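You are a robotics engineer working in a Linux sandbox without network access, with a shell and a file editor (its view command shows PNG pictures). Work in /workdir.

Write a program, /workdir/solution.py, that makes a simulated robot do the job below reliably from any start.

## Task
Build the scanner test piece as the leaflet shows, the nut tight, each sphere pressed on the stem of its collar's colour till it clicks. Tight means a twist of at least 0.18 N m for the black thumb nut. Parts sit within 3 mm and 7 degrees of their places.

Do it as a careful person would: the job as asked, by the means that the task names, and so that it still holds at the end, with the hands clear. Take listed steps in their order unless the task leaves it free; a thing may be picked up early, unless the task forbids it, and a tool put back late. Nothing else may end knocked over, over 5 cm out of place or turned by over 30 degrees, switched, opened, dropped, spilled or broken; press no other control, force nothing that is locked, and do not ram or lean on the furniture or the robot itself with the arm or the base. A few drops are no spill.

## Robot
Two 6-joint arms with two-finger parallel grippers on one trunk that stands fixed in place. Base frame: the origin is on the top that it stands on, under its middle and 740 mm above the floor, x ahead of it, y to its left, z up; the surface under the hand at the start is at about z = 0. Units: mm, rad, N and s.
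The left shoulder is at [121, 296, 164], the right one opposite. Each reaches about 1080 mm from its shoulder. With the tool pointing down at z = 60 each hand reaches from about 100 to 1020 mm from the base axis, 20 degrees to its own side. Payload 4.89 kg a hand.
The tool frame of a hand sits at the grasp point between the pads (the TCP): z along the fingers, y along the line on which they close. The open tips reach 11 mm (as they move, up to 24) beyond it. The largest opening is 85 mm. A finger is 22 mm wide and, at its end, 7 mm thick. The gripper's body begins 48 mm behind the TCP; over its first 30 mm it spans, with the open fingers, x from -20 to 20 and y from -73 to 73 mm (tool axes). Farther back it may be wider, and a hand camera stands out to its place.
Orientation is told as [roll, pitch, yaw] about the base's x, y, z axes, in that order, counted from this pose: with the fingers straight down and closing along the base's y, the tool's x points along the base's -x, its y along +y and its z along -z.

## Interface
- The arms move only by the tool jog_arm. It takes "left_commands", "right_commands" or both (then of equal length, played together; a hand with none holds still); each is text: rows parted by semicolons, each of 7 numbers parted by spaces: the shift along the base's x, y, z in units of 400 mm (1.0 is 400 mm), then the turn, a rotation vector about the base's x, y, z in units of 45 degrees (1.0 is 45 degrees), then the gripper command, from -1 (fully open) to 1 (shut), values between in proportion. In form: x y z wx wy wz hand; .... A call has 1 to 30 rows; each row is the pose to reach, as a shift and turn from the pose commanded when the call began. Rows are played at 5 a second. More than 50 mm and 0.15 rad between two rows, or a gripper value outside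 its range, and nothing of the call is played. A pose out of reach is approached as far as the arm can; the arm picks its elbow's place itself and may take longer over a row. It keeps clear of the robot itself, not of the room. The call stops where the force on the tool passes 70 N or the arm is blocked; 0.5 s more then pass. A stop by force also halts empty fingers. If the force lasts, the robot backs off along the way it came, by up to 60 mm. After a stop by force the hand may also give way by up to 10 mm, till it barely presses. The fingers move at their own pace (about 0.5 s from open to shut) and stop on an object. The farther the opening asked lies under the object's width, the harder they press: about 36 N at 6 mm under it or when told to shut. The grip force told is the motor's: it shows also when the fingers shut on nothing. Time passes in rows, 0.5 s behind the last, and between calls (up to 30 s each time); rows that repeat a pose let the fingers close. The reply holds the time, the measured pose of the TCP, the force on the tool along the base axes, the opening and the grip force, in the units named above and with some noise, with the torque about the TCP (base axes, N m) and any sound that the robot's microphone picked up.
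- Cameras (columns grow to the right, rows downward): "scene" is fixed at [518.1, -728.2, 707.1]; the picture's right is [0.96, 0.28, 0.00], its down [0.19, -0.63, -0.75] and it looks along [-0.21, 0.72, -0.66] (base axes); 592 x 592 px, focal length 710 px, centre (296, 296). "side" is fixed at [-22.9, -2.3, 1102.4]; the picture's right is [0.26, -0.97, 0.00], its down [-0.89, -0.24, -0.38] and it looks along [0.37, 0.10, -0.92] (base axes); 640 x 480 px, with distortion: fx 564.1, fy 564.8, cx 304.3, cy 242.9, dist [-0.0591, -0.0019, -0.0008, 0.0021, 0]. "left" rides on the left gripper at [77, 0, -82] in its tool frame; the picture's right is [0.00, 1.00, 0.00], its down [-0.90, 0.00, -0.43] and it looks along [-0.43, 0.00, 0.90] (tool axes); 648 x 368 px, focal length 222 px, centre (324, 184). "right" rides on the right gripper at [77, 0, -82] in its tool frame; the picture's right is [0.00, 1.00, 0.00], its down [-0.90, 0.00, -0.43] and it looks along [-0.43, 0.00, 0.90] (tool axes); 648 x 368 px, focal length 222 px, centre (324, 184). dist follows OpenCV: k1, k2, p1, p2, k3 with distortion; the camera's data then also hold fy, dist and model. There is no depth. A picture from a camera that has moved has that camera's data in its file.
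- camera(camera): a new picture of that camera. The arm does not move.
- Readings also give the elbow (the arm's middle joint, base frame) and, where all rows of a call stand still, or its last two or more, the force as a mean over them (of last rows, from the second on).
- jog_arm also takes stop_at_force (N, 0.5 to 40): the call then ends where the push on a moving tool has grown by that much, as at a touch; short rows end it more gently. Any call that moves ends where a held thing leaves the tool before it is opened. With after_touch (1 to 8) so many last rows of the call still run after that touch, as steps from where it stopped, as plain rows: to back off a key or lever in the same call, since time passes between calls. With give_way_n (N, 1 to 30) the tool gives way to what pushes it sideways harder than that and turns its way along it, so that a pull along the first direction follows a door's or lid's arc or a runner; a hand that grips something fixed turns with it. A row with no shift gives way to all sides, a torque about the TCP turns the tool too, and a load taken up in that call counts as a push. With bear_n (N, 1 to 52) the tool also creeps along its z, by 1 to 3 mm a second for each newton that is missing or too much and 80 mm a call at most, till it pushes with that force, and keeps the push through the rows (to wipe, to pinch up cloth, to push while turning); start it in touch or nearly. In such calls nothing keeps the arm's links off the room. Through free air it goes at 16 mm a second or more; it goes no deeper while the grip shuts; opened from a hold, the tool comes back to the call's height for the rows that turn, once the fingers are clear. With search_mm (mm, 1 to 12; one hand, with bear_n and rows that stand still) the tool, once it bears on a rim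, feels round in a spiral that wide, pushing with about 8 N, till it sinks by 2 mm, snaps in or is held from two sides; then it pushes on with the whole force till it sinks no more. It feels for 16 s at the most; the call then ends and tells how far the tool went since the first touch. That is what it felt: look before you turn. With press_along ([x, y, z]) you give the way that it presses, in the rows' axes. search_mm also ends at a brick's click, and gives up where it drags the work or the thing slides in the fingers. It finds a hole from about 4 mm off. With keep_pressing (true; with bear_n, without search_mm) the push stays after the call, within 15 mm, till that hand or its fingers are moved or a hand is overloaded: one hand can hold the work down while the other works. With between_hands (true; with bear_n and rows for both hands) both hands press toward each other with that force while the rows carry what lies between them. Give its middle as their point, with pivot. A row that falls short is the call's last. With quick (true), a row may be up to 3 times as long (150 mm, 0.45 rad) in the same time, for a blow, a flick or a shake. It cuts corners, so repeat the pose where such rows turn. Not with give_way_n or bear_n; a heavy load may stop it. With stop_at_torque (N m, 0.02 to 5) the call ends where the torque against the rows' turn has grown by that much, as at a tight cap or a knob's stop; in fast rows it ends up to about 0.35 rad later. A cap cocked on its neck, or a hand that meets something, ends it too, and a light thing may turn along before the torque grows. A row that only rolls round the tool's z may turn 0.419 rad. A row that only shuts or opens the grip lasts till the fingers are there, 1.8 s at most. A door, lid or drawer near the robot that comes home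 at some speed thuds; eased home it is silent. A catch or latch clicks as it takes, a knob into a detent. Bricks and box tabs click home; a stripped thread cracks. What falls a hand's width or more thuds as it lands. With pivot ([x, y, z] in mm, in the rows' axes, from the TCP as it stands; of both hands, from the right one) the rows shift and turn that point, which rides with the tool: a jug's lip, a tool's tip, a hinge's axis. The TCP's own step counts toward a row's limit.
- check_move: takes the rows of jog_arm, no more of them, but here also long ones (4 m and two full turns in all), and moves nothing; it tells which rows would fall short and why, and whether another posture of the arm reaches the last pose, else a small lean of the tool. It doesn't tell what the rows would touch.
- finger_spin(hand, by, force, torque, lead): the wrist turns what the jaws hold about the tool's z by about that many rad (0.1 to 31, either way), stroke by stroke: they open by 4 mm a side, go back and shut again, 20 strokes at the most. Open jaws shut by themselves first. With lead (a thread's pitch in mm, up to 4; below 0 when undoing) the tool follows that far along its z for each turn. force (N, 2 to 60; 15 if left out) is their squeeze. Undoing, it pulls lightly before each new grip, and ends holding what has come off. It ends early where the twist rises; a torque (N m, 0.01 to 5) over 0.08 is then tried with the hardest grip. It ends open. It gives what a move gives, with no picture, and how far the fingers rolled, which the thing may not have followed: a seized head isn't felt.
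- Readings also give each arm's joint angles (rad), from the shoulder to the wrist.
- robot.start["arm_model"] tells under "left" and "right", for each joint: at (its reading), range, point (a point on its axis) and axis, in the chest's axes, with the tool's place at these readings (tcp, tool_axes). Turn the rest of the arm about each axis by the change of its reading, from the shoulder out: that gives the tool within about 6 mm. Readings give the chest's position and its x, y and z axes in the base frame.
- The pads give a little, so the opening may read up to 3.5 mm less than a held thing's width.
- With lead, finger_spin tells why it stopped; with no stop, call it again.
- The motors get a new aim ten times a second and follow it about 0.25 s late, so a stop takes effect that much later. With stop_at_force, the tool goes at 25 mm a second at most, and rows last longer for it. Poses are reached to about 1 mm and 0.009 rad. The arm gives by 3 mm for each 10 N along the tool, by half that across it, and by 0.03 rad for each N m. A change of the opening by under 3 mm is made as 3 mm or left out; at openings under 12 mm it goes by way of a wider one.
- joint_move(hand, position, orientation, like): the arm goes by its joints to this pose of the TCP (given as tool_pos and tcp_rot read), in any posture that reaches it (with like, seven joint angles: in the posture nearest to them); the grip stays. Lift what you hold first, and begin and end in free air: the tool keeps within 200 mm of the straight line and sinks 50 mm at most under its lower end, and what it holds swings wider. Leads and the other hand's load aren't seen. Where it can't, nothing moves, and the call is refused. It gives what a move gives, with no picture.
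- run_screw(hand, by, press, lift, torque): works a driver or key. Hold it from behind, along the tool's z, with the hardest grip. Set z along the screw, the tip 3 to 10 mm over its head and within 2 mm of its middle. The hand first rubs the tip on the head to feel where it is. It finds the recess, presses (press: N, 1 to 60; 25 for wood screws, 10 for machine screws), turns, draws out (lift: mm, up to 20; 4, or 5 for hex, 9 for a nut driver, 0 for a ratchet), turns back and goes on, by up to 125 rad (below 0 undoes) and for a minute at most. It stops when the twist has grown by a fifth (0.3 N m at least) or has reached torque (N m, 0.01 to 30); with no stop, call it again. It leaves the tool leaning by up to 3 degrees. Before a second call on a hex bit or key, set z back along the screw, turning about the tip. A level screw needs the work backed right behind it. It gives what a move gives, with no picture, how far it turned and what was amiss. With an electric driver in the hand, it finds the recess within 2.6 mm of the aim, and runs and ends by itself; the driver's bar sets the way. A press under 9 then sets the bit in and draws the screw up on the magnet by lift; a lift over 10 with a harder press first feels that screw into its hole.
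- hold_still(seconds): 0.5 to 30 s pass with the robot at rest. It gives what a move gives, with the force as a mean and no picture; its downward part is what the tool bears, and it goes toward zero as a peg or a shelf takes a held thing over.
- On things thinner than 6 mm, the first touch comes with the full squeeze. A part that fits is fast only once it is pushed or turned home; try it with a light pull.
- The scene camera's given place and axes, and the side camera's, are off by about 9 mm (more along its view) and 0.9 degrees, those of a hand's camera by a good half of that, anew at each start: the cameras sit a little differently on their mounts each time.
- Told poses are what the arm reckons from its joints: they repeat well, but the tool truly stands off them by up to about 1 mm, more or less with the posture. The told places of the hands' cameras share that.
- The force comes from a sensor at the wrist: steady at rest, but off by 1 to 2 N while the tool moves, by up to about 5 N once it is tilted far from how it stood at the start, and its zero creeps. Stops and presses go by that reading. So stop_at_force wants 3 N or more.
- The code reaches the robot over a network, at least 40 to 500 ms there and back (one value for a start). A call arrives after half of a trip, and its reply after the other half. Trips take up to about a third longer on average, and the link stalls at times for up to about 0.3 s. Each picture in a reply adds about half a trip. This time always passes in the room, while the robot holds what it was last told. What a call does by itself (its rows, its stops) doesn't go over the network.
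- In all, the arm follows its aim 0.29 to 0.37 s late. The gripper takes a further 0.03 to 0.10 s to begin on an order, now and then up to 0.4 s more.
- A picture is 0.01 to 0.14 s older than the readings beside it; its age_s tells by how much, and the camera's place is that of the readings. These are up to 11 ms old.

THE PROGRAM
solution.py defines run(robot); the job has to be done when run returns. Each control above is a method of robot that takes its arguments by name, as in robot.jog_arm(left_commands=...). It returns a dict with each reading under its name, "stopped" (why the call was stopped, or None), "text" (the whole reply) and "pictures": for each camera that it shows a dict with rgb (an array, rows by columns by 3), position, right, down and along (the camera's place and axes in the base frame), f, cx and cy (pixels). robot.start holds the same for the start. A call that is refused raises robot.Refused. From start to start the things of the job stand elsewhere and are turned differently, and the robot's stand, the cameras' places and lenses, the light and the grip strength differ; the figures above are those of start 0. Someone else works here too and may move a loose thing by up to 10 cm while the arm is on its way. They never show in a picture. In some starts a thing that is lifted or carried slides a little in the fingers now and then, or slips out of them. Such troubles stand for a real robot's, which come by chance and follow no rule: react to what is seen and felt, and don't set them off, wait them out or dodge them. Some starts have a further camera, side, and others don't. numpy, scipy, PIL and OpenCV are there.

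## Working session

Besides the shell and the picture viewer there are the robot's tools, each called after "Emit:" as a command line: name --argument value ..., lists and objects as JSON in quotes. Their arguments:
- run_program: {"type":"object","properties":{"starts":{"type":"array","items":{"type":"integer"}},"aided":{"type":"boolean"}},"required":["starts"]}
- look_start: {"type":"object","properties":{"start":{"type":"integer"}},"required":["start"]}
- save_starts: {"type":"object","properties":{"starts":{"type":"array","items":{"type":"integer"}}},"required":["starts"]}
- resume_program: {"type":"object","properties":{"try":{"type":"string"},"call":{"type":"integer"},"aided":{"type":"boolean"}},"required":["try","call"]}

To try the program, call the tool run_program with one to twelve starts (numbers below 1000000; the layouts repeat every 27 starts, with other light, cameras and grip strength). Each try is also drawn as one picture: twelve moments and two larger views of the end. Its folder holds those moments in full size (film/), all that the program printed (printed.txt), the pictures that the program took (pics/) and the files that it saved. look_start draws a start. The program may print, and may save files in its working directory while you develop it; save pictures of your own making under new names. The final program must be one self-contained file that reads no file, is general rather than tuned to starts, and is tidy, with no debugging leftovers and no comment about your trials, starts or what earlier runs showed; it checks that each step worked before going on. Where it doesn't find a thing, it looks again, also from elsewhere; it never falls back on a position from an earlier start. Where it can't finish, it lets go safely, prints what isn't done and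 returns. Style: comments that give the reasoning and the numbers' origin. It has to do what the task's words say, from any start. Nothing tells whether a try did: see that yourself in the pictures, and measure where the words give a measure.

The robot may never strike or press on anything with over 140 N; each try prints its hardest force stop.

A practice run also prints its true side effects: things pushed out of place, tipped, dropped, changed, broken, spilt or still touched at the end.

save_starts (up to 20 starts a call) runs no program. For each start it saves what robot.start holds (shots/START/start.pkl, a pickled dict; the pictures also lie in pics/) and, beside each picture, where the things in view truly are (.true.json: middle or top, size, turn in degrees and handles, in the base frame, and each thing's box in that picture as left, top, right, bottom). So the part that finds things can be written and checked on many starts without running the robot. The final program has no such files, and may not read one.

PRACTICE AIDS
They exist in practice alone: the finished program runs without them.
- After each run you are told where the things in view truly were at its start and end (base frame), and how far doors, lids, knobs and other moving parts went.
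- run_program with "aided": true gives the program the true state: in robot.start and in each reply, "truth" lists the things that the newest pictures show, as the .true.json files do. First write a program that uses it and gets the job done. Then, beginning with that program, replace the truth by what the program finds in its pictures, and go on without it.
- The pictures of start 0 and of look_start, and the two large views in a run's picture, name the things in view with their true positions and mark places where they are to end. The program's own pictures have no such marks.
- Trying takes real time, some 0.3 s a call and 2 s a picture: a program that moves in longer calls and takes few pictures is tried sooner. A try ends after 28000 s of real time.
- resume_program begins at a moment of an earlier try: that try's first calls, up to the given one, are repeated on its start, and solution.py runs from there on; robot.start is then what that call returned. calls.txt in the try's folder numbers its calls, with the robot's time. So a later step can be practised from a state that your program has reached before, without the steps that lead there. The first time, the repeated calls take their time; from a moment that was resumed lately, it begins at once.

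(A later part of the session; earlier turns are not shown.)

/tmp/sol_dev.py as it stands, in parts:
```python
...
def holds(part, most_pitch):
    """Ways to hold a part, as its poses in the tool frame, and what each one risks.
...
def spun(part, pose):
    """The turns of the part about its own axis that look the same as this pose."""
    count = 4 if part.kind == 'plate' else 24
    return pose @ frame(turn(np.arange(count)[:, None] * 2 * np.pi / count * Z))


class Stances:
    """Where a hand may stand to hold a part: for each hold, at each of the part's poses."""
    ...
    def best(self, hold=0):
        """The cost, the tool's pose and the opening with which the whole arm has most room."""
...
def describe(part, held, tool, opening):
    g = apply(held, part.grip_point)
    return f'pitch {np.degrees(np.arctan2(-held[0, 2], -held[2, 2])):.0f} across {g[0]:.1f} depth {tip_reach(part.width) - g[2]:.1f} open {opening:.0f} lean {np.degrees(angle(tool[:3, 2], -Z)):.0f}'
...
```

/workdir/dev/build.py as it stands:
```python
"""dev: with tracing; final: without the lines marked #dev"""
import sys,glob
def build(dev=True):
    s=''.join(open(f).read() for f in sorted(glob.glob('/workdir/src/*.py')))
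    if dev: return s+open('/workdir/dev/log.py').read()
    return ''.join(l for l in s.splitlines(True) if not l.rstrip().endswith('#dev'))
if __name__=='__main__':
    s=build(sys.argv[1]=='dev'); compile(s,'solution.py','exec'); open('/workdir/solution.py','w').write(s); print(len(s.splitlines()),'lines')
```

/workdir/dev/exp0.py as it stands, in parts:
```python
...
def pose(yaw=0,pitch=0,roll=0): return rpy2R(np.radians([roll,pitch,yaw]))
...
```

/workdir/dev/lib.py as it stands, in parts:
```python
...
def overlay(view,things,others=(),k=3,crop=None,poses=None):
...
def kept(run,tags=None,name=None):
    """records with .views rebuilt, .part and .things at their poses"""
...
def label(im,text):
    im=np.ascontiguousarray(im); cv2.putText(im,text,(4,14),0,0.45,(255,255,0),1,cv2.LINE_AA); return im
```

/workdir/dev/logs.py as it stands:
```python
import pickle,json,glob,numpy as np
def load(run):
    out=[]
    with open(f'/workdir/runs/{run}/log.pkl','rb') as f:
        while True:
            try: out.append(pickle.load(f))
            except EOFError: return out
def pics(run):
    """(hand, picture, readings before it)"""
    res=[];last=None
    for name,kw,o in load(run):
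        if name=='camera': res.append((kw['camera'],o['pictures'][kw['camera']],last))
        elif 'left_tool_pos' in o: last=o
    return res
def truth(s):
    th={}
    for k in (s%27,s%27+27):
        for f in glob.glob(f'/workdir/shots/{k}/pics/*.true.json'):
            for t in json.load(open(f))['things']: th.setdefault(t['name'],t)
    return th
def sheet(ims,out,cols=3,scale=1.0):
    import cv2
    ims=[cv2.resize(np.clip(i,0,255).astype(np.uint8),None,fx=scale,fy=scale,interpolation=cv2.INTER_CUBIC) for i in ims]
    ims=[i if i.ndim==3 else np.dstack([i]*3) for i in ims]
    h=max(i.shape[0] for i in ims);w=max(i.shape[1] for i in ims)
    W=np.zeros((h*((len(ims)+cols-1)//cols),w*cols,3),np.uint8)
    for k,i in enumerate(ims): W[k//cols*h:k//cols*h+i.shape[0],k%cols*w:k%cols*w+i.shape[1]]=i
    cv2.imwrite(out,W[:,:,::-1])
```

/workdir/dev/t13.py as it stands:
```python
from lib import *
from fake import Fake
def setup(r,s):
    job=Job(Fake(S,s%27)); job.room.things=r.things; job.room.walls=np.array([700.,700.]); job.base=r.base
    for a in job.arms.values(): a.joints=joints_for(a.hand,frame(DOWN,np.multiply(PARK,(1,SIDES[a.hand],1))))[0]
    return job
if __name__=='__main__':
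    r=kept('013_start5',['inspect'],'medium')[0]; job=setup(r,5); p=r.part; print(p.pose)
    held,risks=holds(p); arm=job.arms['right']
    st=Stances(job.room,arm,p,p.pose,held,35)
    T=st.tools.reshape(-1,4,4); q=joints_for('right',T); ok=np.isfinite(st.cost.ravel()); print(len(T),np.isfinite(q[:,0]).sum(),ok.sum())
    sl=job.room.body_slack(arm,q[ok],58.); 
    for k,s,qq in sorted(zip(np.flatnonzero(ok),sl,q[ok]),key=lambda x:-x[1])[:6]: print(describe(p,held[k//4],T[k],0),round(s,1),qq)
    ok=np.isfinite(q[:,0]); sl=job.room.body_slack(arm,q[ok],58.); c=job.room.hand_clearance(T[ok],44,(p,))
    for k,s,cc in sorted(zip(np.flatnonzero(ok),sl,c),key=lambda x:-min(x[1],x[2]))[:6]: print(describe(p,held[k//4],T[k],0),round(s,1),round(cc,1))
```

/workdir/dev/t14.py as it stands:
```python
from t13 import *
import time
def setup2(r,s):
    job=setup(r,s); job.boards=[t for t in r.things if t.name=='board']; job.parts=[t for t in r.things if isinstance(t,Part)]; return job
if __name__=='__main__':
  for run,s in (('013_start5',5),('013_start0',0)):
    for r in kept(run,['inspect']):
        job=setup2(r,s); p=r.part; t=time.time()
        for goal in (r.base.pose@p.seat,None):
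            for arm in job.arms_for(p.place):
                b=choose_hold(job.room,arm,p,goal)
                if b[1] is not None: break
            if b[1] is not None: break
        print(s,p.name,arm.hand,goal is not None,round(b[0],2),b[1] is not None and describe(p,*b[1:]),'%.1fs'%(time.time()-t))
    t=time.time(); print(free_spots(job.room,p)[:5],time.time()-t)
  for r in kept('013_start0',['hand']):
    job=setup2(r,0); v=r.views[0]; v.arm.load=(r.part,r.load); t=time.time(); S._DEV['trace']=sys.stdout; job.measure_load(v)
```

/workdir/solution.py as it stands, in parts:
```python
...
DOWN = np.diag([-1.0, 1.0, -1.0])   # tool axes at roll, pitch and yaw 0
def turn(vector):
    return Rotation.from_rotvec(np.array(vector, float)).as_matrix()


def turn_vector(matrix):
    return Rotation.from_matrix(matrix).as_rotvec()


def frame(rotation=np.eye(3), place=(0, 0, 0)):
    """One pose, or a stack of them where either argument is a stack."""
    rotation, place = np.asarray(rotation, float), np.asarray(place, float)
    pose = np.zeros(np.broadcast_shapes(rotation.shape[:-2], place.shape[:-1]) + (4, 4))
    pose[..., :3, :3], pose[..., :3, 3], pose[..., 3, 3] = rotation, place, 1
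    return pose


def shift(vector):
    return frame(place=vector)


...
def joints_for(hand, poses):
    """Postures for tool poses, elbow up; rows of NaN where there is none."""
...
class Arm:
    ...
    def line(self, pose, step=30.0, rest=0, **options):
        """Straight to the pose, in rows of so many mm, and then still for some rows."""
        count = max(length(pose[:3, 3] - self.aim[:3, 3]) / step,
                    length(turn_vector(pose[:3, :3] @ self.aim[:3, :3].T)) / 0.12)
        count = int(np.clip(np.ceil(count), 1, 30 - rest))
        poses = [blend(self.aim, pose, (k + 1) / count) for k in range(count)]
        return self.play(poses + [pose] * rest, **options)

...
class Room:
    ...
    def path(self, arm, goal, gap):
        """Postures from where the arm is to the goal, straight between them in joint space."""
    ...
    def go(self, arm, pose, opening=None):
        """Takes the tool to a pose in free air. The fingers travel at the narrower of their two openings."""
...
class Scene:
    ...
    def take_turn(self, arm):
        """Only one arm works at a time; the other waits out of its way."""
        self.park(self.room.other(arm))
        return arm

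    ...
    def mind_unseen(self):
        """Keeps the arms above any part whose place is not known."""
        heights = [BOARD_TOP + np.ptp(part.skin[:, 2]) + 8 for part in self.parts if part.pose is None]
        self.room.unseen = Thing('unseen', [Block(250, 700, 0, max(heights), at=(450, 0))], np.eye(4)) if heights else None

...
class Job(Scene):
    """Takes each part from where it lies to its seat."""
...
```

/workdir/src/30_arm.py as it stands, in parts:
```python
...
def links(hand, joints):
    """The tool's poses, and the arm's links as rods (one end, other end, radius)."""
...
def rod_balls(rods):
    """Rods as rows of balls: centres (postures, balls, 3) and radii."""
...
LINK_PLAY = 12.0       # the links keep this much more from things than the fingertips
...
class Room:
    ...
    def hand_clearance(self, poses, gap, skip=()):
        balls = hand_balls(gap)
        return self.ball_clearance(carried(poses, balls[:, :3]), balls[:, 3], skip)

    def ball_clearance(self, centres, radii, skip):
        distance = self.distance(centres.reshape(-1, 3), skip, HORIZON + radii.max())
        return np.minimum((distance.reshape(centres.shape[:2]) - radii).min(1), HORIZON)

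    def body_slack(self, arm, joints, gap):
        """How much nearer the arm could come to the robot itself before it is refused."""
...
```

```bash
cd /workdir && python3 dev/sum.py 015 | cut -c1-150
```

```text
== 015_start1
   128 401s in hand cone 0.67 [0.67 0.67] [ 0.42  0.21 -1.62] [-0.06 -0.54 -0.04]
   134 409s lower 7 [ 0.49 -0.09  3.01] [0.6 0.2 1. ] True cone
   160 456s lower 7 [-0.19  0.7  -0.19] [-1.3  0.5  5.7] False red stem
   231 585s stem False 0.48 [ 0.09 -0.1   0.03]
== 015_start11
   138 421s lower 7 [-0.62  0.    2.77] [-0.8  0.2  0.2] True cone
   205 540s hold blue stem left True inf False
   206 569s hold blue stem right True inf False
   206 569s hold blue stem left False 1.45 pitch -0 across 0.0 depth 14.0 open 29 lean 0
   211 595s TROUBLE the blue stem cannot be set in as it is held
   213 603s aside blue stem [ 319.9 -280.1   62.3] tilt 0.3 [-0.01 -0.03  0.54]
   222 621s hold blue stem right True inf False
   223 650s hold blue stem left True inf False
   223 650s hold blue stem right False 1.43 pitch -0 across 0.0 depth 14.0 open 29 lean 0
   228 674s TROUBLE the blue stem cannot be set in as it is held
   230 680s aside blue stem [ 320.  -280.2   62.9] tilt 0.2 [-0.17 -0.2   1.18]
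   237 691s hold blue stem right True inf False
   238 718s hold blue stem left True inf False
   238 718s hold blue stem right False 1.43 pitch -0 across 0.0 depth 14.0 open 29 lean 0
   ... 37 more
== 015_start12
   93 194s inspect thumb nut 0.1 [ 337.1 -218.8   22.5] tilt 81.4 [7.47 6.41 6.22]
   97 200s inspect thumb nut 0.66 [ 264.2 -259.8   16.1] tilt 2.1 [1.3  1.4  4.93]
   145 440s hold red stem left True inf False
   146 444s hold red stem right True inf False
   146 444s hold red stem left False inf False
   146 444s hold red stem right False inf False
   147 447s hold red stem left False inf False
   148 450s hold red stem right False inf False
   148 450s TROUBLE no hand can get at the red stem
   153 460s hold red stem left True inf False
   154 466s hold red stem right True inf False
   154 466s hold red stem left False inf False
   154 466s hold red stem right False inf False
   155 469s hold red stem left False inf False
   ... 58 more
== 015_start24
   139 408s lower 7 [0.43 0.13 3.79] [0.5 0.1 2.5] True cone
   141 410s lower 9 [0.53 0.13 3.69] [0.6 0.  1.6] True cone
   143 428s search [-0.37  0.13  3.19] [ 3.1 -4.8 11.1] ["right joints allow a turn about the tool's z of: [2.094, -3.84]", 'the right tool went since
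   148 434s lower 7 [-0.47 -0.07  3.19] [ 0.7 -0.3  2.3] True cone
== 015_start26
   38 60s recognise blue sphere [0.23] False
   150 443s hold red stem left True inf False
   151 447s hold red stem right True inf False
   151 447s hold red stem left False 11.72 pitch 120 across 7.0 depth 3.5 open 29 lean 29
   157 460s TROUBLE the red stem cannot be set in as it is held
   160 471s aside red stem [ 360.1 -200.    16. ] tilt 91.4 [-0.03 -0.03  0.29]
   168 487s hold red stem right True 10.28 pitch 45 across -7.0 depth 3.5 open 29 lean 44
   241 621s hold red sphere left True inf False
   242 625s hold red sphere right True inf False
   242 625s hold red sphere left False inf False
   242 625s hold red sphere right False inf False
   243 629s hold red sphere left False inf False
   244 632s hold red sphere right False inf False
   244 632s TROUBLE no hand can get at the red sphere
   ... 63 more
== 015_start3
   38 60s recognise blue sphere [] False
   38 60s recognise blue sphere [] False
   41 94s recognise blue sphere [] False
   43 98s recognise blue sphere [] False
   45 101s recognise blue sphere [] False
   47 103s recognise blue sphere [] False
   49 106s recognise blue sphere [] False
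   66 142s STOPPED stopped in row 2 (right hand): the force on the tool passed its limit at 70 N (the readings are from after the stop); the commanded
   69 146s TROUBLE the fingers missed the large step plate
   73 153s inspect large step plate 0.22 [ 243.8 -333.3    6.1] tilt 9.3 [-11.53  10.12  -6.77]
   100 204s STOPPED stopped in row 7 (right hand): the held thing left the tool; the commanded pose is now the measured one
   100 204s TROUBLE the right arm was held up: stopped in row 7 (right hand): the held thing left the tool; the commanded pose is now the measured one
   184 503s lower 7 [ 0.4  -0.3   2.71] [ 0.5 -0.1  1. ] True cone
   200 533s in hand red stem 0.47 [0.37 0.47] [-10.13   0.08  11.87] [ 0.03 24.57 -0.01]
   ... 67 more
== 015_start5
   59 128s hold medium step plate right True 7.89 pitch -30 across -7.0 depth 3.5 open 58 lean 20
   140 425s hold red stem left True inf False
   141 429s hold red stem right True inf False
   141 429s hold red stem left False 13.51 pitch -135 across -7.0 depth 3.5 open 29 lean 44
   146 440s TROUBLE the red stem cannot be set in as it is held
   149 450s aside red stem [ 359.9 -200.3   15.1] tilt 90.5 [-0.01 -0.24 -0.35]
   157 466s hold red stem right True inf False
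   158 471s hold red stem left True inf False
   158 471s hold red stem right False 8.73 pitch -90 across 0.0 depth 5.0 open 29 lean 0
   163 482s TROUBLE the red stem cannot be set in as it is held
   165 487s aside red stem [ 360.2 -199.9   14.6] tilt 89.3 [ 0.19  0.14 -0.67]
   172 500s hold red stem right True 11.53 pitch -75 across 0.0 depth 3.5 open 29 lean 15
   244 632s hold red sphere left True 7.79 pitch 60 across -7.0 depth 3.5 open 39 lean 25
   274 697s stem False 0.63 [ 0.08 -0.06  0.03]
== 015_start7
   227 575s stem False 0.61 [-0.08  0.24  0.05]
   238 592s inspect yellow sphere 0.72 [240.6 477.5  13.9] tilt 69.6 [-0.54  1.34 -3.96]
   238 592s hold yellow sphere left True 11.14 pitch -90 across 0.0 depth 3.5 open 37 lean 22
== 015_start8
   93 187s hold thumb nut right True 9.3 pitch 75 across 5.0 depth 6.5 open 42 lean 30
   139 437s lower 7 [-0.09  0.1   0.68] [-0.1  0.4  0.8] True cone
   247 650s stem False 0.72 [-1.21  0.14  0.02]
   269 695s stem False 0.46 [-0.17  0.27  0.01]
```

```bash
cd /workdir && sed -n '/hold large/,/hold small/p' runs/015_start3/trace.txt | cut -c1-160 | grep -v base_in | head -36; sed -n '/hold red stem/,/hold yellow/p' runs/015_start3/trace.txt | cut -c1-160; sed -n 60,70p runs/015_start3/calls.txt | cut -c1-200; cd dev; python3 - <<'E'
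from lib import *
R=kept('015_start3',['inspect','pregrasp'],'large')[:3]+kept('015_start3',['hand','set'],'red stem')[:5]
sheet([label(overlay(v,[r.part],r.things,k=2,crop=150),f'{r.n} {r.tag}') for r in R for v in r.views],'/workdir/v/a.png',cols=5)
E
```

```text
61 130s hold large step plate right True 4.86 pitch -15 across -5.0 depth 5.0 open 70 lean 15
64 137s pregrasp large step plate 0.66 [ 0.34 -0.05 -0.09] 0.03
66 142s STOPPED stopped in row 2 (right hand): the force on the tool passed its limit at 70 N (the readings are from after the stop); the commanded pose is now 
66 142s shut 0.0 [ 0.64  1.96 10.39] [0.5 0.  3. ]
69 146s TROUBLE the fingers missed the large step plate
73 153s inspect large step plate 0.22 [ 243.8 -333.3    6.1] tilt 9.3 [-11.53  10.12  -6.77]
73 153s recognise large step plate [0.59 0.23 0.22 0.03] [ 275.7 -318.2   13.2] tilt 0.2
77 159s inspect large step plate 0.67 [ 275.6 -319.    12.3] tilt 0.9 [-0.07 -0.81 -0.97]
77 159s hold large step plate right True 4.61 pitch -0 across 7.0 depth 3.5 open 70 lean 1
79 164s pregrasp large step plate 0.57 [0.08 0.82 0.75] 0.63
81 169s shut 56.2 [ 0.09 -0.22  1.  ] [-0.1 -0.4 -0.2]
84 174s in hand large step plate 0.7 [0.7 0.7] [ 0.33 -0.03 -0.35] [-0.02 -0.42 -0.01]
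86 182s lower 5 [0.07 0.01 0.12] [-0.2 -0.3  1.3] True
90 186s set large step plate 0.78 [ 0.02 -0.05  0.99]
94 192s inspect medium step plate 0.58 [ 262.9 -232.    11.9] tilt 2.1 [ 0.24  0.02 -0.77]
94 192s hold medium step plate right True 3.49 pitch -0 across 0.0 depth 5.0 open 58 lean 2
96 194s pregrasp medium step plate 0.43 [ 0.01 -0.03  0.05] 0.03
98 199s shut 43.9 [ 0.26 -0.25  0.12] [-0.1 -0.7  0.2]
100 204s STOPPED stopped in row 7 (right hand): the held thing left the tool; the commanded pose is now the measured one
100 204s TROUBLE the right arm was held up: stopped in row 7 (right hand): the held thing left the tool; the commanded pose is now the measured one
103 212s recognise medium step plate [0.64] [269.  -28.1  29. ] tilt 1.6
108 221s inspect medium step plate 0.81 [267.4 -29.5  28.2] tilt 0.5 [-1.55 -1.46 -0.85]
108 221s hold medium step plate right True 2.93 pitch -0 across 0.0 depth 6.5 open 58 lean 1
111 227s pregrasp medium step plate 0.78 [ 0.14 -0.    0.48] 0.55
113 231s shut 43.9 [ 0.12 -0.41  0.63] [-0.6 -0.5  0.7]
116 236s in hand medium step plate 0.57 [0.57 0.57] [0.48 0.   0.25] [-0.   -0.27  0.01]
118 242s lower 5 [-0.33  0.03  0.4 ] [-0.4  0.4  0.9] True
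122 246s set medium step plate 0.67 [-0.03  0.31  0.6 ]
126 253s inspect small step plate 0.78 [ 363.6 -360.2   11.1] tilt 15.5 [-0.08  0.08  0.7 ]
126 253s hold small step plate right True 3.01 pitch -0 across 3.0 depth 6.5 open 46 lean 15
193 520s hold red stem left True 1.68 pitch -0 across 0.0 depth 10.0 open 29 lean 1
195 523s pregrasp red stem 0.61 [-0.42  0.11  0.08] 0.47
197 528s shut 14.8 [-0.21  0.49  0.58] [-0.1  0.   0.5]
200 533s in hand red stem 0.47 [0.37 0.47] [-10.13   0.08  11.87] [ 0.03 24.57 -0.01]
202 536s in hand red stem 0.34 [0.32 0.34] [-0.14  0.11 -0.13] [-0.06  0.47  0.03]
202 536s base_in [2 3 4 5 6 7 8] [1.04 0.54 0.17] [-0.01 -0.04 -0.04] 0.13
204 540s lower 5 [-0.66 -0.46  7.88] [-1.   0.9  0.5] True
206 542s lower 5 [-0.86  0.04  6.48] [ 0.1  0.1 -0.4] True
208 545s lower 7 [-0.66 -0.66  3.88] [-0.6  0.5  1.3] True
210 547s lower 9 [-0.06 -0.16  3.38] [-0.1  0.5  0.3] True
214 552s set red stem 0.33 [ 0.03  0.35 -1.77]
218 560s inspect yellow stem 0.68 [349.7 371.2  44. ] tilt 0.6 [ 0.04 -0.24 -0.64]
218 560s hold yellow stem left True 1.75 pitch -0 across 0.0 depth 14.0 open 29 lean 1
60 130.5 s jog_arm
61 130.6 s camera
62 136.1 s jog_arm
63 137.3 s jog_arm
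64 137.3 s camera
65 140.2 s jog_arm
66 141.5 s jog_arm
67 142.5 s jog_arm
68 144.5 s jog_arm
69 146.2 s jog_arm
70 147.7 s jog_arm
```

View /workdir/v/a.png

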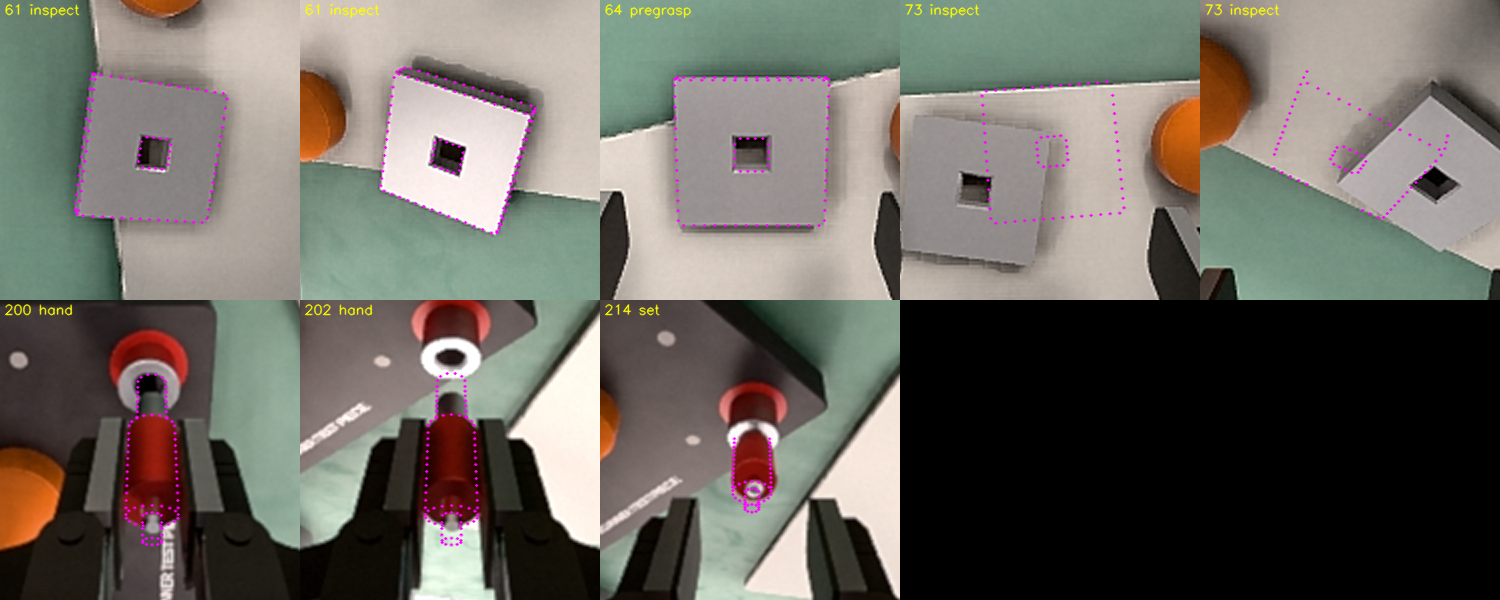

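```bash
cd /workdir/dev; python3 - <<'E'
from lib import *
L=load('015_start3')
for n in (63,65,66,67,68):
    name,kw,o=L[n]; print(n,name,{k:(v[-75:] if isinstance(v,str) else v) for k,v in kw.items()}); print('   ',[(k[6:],o[k]) for k in ('right_tool_pos','right_tcp_rot','right_contact_force','right_finger_gap','right_grip_force')],[l for l in o['text'].splitlines() if not l.startswith(('left_','right_','time','chest'))])
R=kept('015_start3',['inspect','pregrasp'],'large')
print([t.pose[:3,3] for t in R[0].things if t.name=='board'])
sheet([label(overlay(v,[t for t in r.things if t.name!='leaflet'],r.things,k=1),f'{r.n} {r.tag}') for r,k in ((R[0],0),(R[1],0),(R[2],0),(R[3],1)) for v in r.views[k:k+1]],'/workdir/v/a.png',cols=2)
E
```

```text
63 jog_arm {'right_commands': '0.08545 -0.64706;-0.00151 0.00022 -0.00047 0.00092 0.01142 0.08545 -0.64706'}
    [('tool_pos', [258.0, -332.9, 76.8]), ('tcp_rot', [0.007, 0.269, 1.387]), ('contact_force', [0.0, 0.3, 0.2]), ('finger_gap', 69.8), ('grip_force', 0.1)] ["right joints allow a turn about the tool's z of: [4.363, -1.745]"]
65 jog_arm {'right_commands': '.00180 -0.64706;-0.00563 -0.02921 -0.10855 0.00000 0.00054 0.00200 -0.64706', 'stop_at_force': 6}
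    [('tool_pos', [256.1, -343.9, 35.6]), ('tcp_rot', [-0.002, 0.267, 1.388]), ('contact_force', [0.3, 1.8, 5.4]), ('finger_gap', 70.9), ('grip_force', 1.9)] ["right joints allow a turn about the tool's z of: [4.363, -1.571]"]
66 jog_arm {'right_commands': '000 0.00000 1.00000;0.00000 0.00000 0.00000 0.00000 0.00000 0.00000 1.00000'}
    [('tool_pos', [256.0, -342.3, 43.9]), ('tcp_rot', [-0.017, 0.264, 1.388]), ('contact_force', [0.5, 0.3, 3.2]), ('finger_gap', 0.0), ('grip_force', 23.7)] ["right joints allow a turn about the tool's z of: [4.363, -1.571]", 'stops so far: 1, the hardest at 70 N', 'stopped in row 2 (right hand): the force on the tool passed its limit at 70 N (the readings are from after the stop); the commanded pose is now the measured one']
67 jog_arm {'right_commands': '0.00022 0.00028 0.00218 0.00000 0.00000 0.00000 1.00000'}
    [('tool_pos', [255.9, -342.0, 44.8]), ('tcp_rot', [-0.023, 0.265, 1.386]), ('contact_force', [-0.2, 0.1, 0.1]), ('finger_gap', 0.0), ('grip_force', 23.7)] ["right joints allow a turn about the tool's z of: [4.363, -1.571]", 'stops so far: 1, the hardest at 70 N']
68 jog_arm {'right_commands': '0 0.00000 -0.64706;0.00000 0.00000 0.00000 0.00000 0.00000 0.00000 -0.64706'}
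    [('tool_pos', [255.9, -342.0, 44.8]), ('tcp_rot', [-0.023, 0.265, 1.386]), ('contact_force', [-0.2, 0.0, 0.4]), ('finger_gap', 70.6), ('grip_force', 0.0)] ["right joints allow a turn about the tool's z of: [4.363, -1.571]", 'stops so far: 1, the hardest at 70 N']
[array([ 234.45, -246.93,   -0.  ]), array([264.77, 290.16,  -0.  ])]
```

View /workdir/v/a.png

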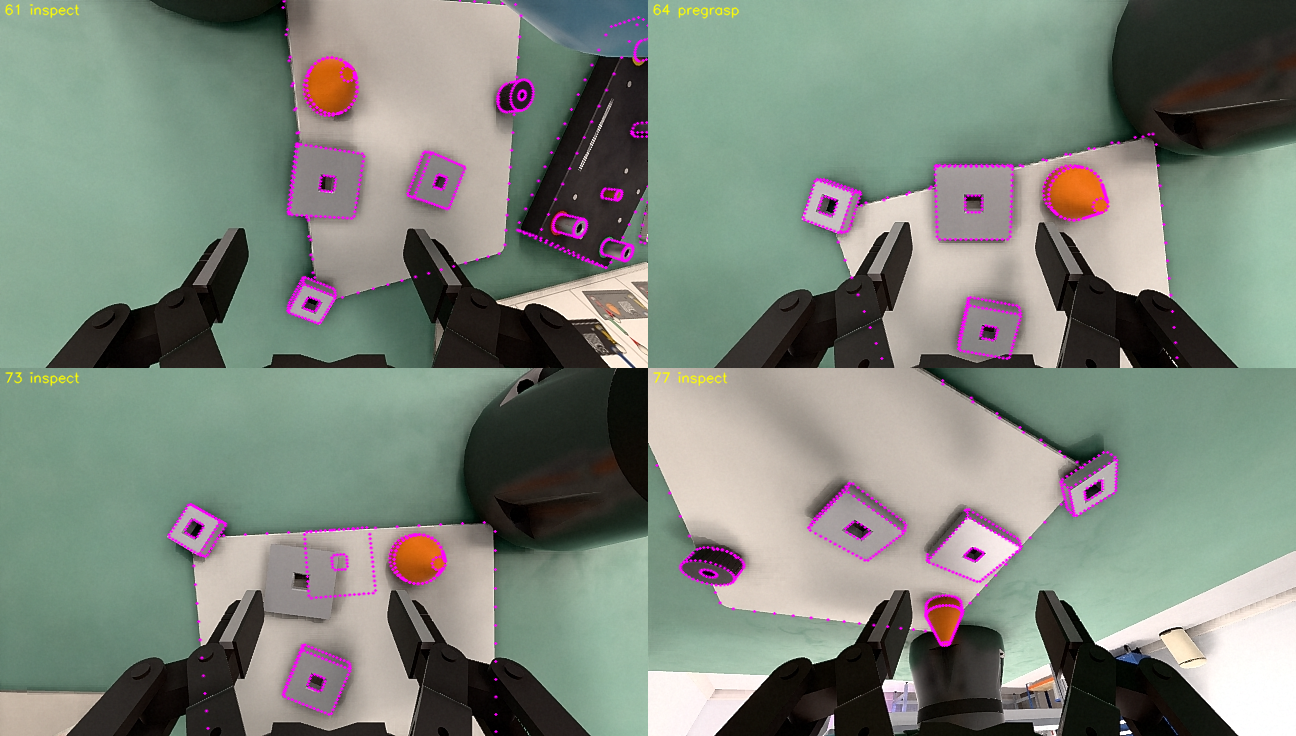

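```bash
cd /workdir/dev; cat > t17.py <<'E'
from t14 import *
def why(job,arm,p,pose,rise,most=90,n=5):
    held,risks=holds(p,most); st=Stances(job.room,arm,p,spun(p,pose),held,rise); N=st.tools.shape[1]
    T=st.tools.reshape(-1,4,4); q=st.joints; ok=np.flatnonzero(np.isfinite(st.cost.ravel())); print(p.name,arm.hand,'ik',np.isfinite(q[:,0]).sum(),'pads ok',len(ok))
    if not len(ok): return
    ok=ok[::max(1,len(ok)//3000)]
    sl=job.room.body_slack(arm,q[ok],p.width+7.); c=np.minimum(job.room.hand_clearance(T[ok],p.width,(p,)),job.room.hand_clearance(T[ok],p.width+7,(p,)))
    ce,ra=rod_balls(links(arm.hand,q[ok])[1][2:]); lk=job.room.ball_clearance(ce,ra+LINK_PLAY,(p,))
    for k,s,cc,l in sorted(zip(ok,sl,c,lk),key=lambda x:-min(x[1],x[2],x[3]))[:n]: print('  ',describe(p,held[k//N],T[k],0),'slack %.1f hand %.1f links %.1f'%(s,cc,l),T[k][:3,2],q[k])
if __name__=='__main__':
    r=kept('015_start11',['inspect'],'blue stem')[0]; job=setup2(r,11); p=r.part; print((r.base.pose@p.seat)[:3,3])
    for a in job.arms.values(): why(job,a,p,r.base.pose@p.seat,27,n=3)
    r=kept('015_start5',['inspect'],'red stem')[1]; job=setup2(r,5); p=r.part; print(p.pose)
    why(job,job.arms['right'],p,p.pose,35,n=3); why(job,job.arms['right'],p,r.base.pose@p.seat,27,n=1)
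    held,risks=holds(p,90); a=job.arms['right']
    A=Stances(job.room,a,p,spun(p,p.pose),held,35); B=Stances(job.room,a,p,spun(p,r.base.pose@p.seat),held,27.5)
    for h in range(len(held)):
        if np.isfinite(A.cost[h]).any() and abs(held[h][2,2])>0.2:
            x,y=A.best(h)[0],B.best(h)[0]
            print(describe(p,held[h],np.eye(4),0)[:34],round(x,1),round(y,1),end=' | ')
    R=kept('015_start12',['inspect'],'red stem')[:1]+kept('015_start26',['inspect'],'red sphere')[:1]
    sheet([label(overlay(v,[r.part]+[t for t in r.things if t is not r.part and t.name!='leaflet'],r.things,k=2,crop=230),f'{r.n} {r.tag}') for r in R for v in r.views],'/workdir/v/a.png',cols=4,scale=0.8)
E
python3 t17.py
```

```text
[107.69  -1.38  23.  ]
blue stem left ik 10249 pads ok 10249
   pitch 75 across 5.0 depth 3.5 open 0 lean 75 slack -7.6 hand 2.2 links 25.0 [-0.96  0.13 -0.26] [ 0.74  0.5   1.8   1.04  0.99 -2.96]
   pitch 75 across -7.0 depth 3.5 open 0 lean 75 slack -7.7 hand -5.1 links 25.0 [-0.96  0.13 -0.26] [ 0.74  0.52  1.8   1.06  0.99 -2.97]
   pitch -75 across 3.0 depth 3.5 open 0 lean 75 slack -7.9 hand 4.9 links 9.8 [-0.96 -0.12 -0.26] [0.64 0.41 1.97 1.17 0.84 0.24]
blue stem right ik 10181 pads ok 10181
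   pitch 75 across 5.0 depth 3.5 open 0 lean 75 slack -7.6 hand 2.2 links 25.0 [-0.96  0.13 -0.26] [ 0.63  0.38  1.99  1.16  0.83 -2.9 ]
   pitch -75 across -5.0 depth 3.5 open 0 lean 75 slack -7.6 hand 25.0 links 25.0 [-0.96  0.13 -0.26] [0.63 0.38 1.99 1.16 0.83 0.25]
   pitch 75 across 3.0 depth 3.5 open 0 lean 75 slack -7.7 hand 1.2 links 25.0 [-0.96  0.13 -0.26] [ 0.63  0.39  1.99  1.16  0.83 -2.9 ]
[[   0.55   -0.55   -0.62  377.15]
 [  -0.44    0.44   -0.78 -178.74]
 [   0.71    0.71    0.     15.01]
 [   0.      0.      0.      1.  ]]
red stem right ik 7846 pads ok 38
   pitch 90 across 7.0 depth 3.5 open 0 lean 0 slack 74.4 hand 3.5 links 25.0 [-0. -0. -1.] [ 0.24 -0.01  2.5   2.49  1.57  2.49]
   pitch -90 across -7.0 depth 3.5 open 0 lean 0 slack 74.4 hand 3.5 links 25.0 [-0. -0. -1.] [ 0.24 -0.01  2.5   2.49  1.57 -0.66]
   pitch 90 across 5.0 depth 3.5 open 0 lean 0 slack 74.4 hand 3.5 links 25.0 [-0. -0. -1.] [ 0.25 -0.01  2.49  2.49  1.57  2.49]
red stem right ik 10374 pads ok 8023
   pitch -0 across 0.0 depth 3.5 open 0 lean 0 slack 74.4 hand 12.0 links 25.0 [ 0.  0. -1.] [0.56 0.16 2.15 2.31 1.57 0.44]
pitch -75 across 0.0 depth 3.5 ope inf 2.3 | pitch -75 across 3.0 depth 3.5 ope 1.5 inf | pitch -75 across 5.0 depth 3.5 ope 1.3 inf | pitch -75 across 7.0 depth 3.5 ope 1.0 inf | pitch -75 across 7.0 depth 5.0 ope 1.7 inf | pitch 75 across 0.0 depth 3.5 open inf inf | pitch 75 across -3.0 depth 3.5 ope 1.6 inf | pitch 75 across -5.0 depth 3.5 ope 1.3 inf | pitch 75 across -7.0 depth 3.5 ope 1.1 inf | pitch 75 across -7.0 depth 5.0 ope 1.8 inf | 
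```

View /workdir/v/a.png

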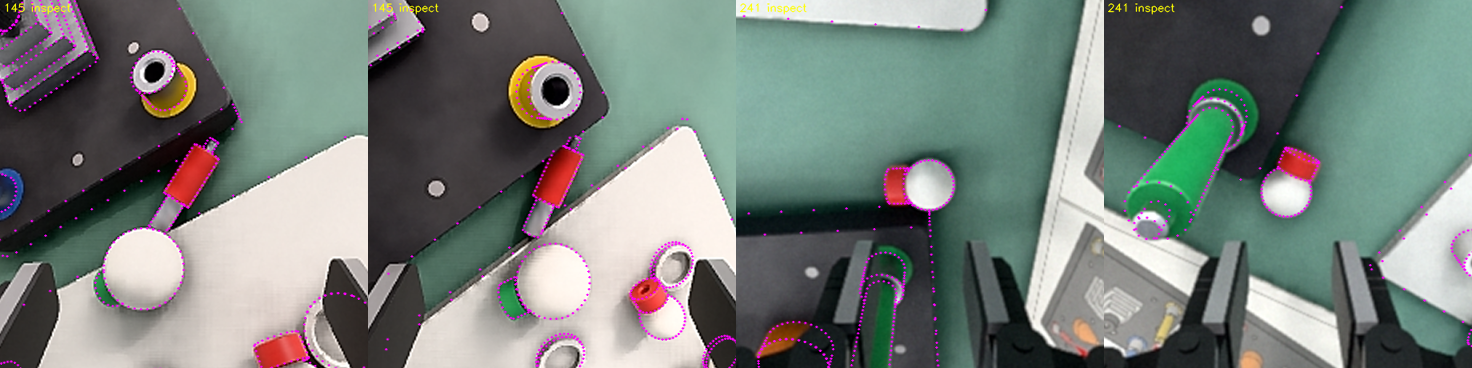

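```bash
cd /workdir && python3 - <<'E'
import sys; sys.path.insert(0,'dev')
from build import build
s=build()+'''
def run(robot):
    job = Job(robot); room = job.room; room.walls = np.array([645., 580.])
    job.mind_unseen()
    for arm in job.arms.values(): arm.line(shift(max(320 - arm.aim[2, 3], 0) * Z) @ arm.aim, in_air=True)
    arm = job.take_turn(job.arms['left']); out = []; first = True
    for gap in (15, 54):
      for yaw in (180, 90, 0):
        R0 = turn(np.radians(yaw if yaw != 180 else 150) * Z) @ DOWN
        try: room.go(arm, frame(R0, (290, 0, 230)), gap)
        except Trouble as t: print(t); continue
        for lean in (0, 20, 40, 60):
          for z in (100, 125, 150, 180):
            R = turn(np.radians(lean) * Y) @ turn(np.radians(yaw) * Z) @ DOWN
            xs = np.r_[260, np.arange(28) * -5 + 200]
            poses = [frame(R, (x, 0, z)) for x in xs]
            rows = [np.r_[(p[:3, 3] - arm.aim[:3, 3]) / 400, turn_vector(p[:3, :3] @ arm.aim[:3, :3].T) / (np.pi / 4), 1 - gap / 42.5] for p in poses]
            r = robot.check_move(left_commands=';'.join(' '.join('%.5f' % v for v in row) for row in rows))
            q = joints_for('left', np.array(poses)); ok = np.isfinite(q[:, 0]); sl = np.full(len(q), -99.)
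            if ok.any(): sl[ok] = room.body_slack(arm, q[ok], float(gap))
            out.append((gap, yaw, lean, z, xs, sl, r['text']))
    import pickle; pickle.dump(out, open('chk.pkl', 'wb'))
'''
open('solution.py','w').write(s)
E
```

```text
(no output)
```

Emit:
run_program --starts '[11]'

```text
start 11: the program ran to its end; ended at 59 s after 110 calls; force stops 0; side effects: none; picture: runs/016_start11/film.png
truly, at the start (base frame, mm): test piece base middle [220.0, -42.0, 35.0], turned 7.0 degrees; red stem middle [328.0, 156.0, 35.0], turned 49.0 degrees; yellow stem middle [389.0, 318.0, 44.0], turned -86.0 degrees; green stem middle [399.0, 156.0, 53.0], turned -86.0 degrees; blue stem middle [392.0, 264.0, 62.0], turned -86.0 degrees; large step plate middle [412.0, -366.0, 13.0], turned 147.0 degrees; medium step plate middle [280.0, -405.0, 13.0], turned 72.0 degrees; small step plate middle [429.0, -259.0, 10.0], turned 29.0 degrees; gauge cone middle [217.0, -426.0, 30.0], turned 6.0 degrees; red collar sphere middle [264.0, 324.0, 20.0], turned 117.0 degrees; yellow collar sphere middle [332.0, 326.0, 22.0], turned -135.0 degrees; green collar sphere middle [189.0, 328.0, 24.0], turned 152.0 degrees; blue collar sphere middle [272.0, 94.0, 20.0], turned -169.0 degrees; black thumb nut middle [304.0, -242.0, 17.0], turned 167.0 degrees; test piece leaflet middle [570.0, -25.0, 133.0], turned -90.0 degrees; sphere parts board middle [309.0, 232.0, 12.0], turned -86.0 degrees
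truly, at the end (base frame, mm): test piece base middle [220.0, -42.0, 35.0], turned 7.0 degrees; red stem middle [328.0, 156.0, 35.0], turned 49.0 degrees; yellow stem middle [389.0, 318.0, 44.0], turned -86.0 degrees; green stem middle [399.0, 156.0, 53.0], turned -86.0 degrees; blue stem middle [392.0, 264.0, 62.0], turned -86.0 degrees; large step plate middle [412.0, -366.0, 13.0], turned 147.0 degrees; medium step plate middle [280.0, -405.0, 13.0], turned 72.0 degrees; small step plate middle [429.0, -259.0, 10.0], turned 29.0 degrees; gauge cone middle [217.0, -426.0, 30.0], turned 6.0 degrees; red collar sphere middle [264.0, 324.0, 20.0], turned 117.0 degrees; yellow collar sphere middle [332.0, 326.0, 22.0], turned -135.0 degrees; green collar sphere middle [189.0, 328.0, 24.0], turned 152.0 degrees; blue collar sphere middle [272.0, 94.0, 20.0], turned -169.0 degrees; black thumb nut middle [304.0, -242.0, 17.0], turned 167.0 degrees; test piece leaflet middle [570.0, -25.0, 133.0], turned -90.0 degrees; sphere parts board middle [309.0, 232.0, 12.0], turned -86.0 degrees
```

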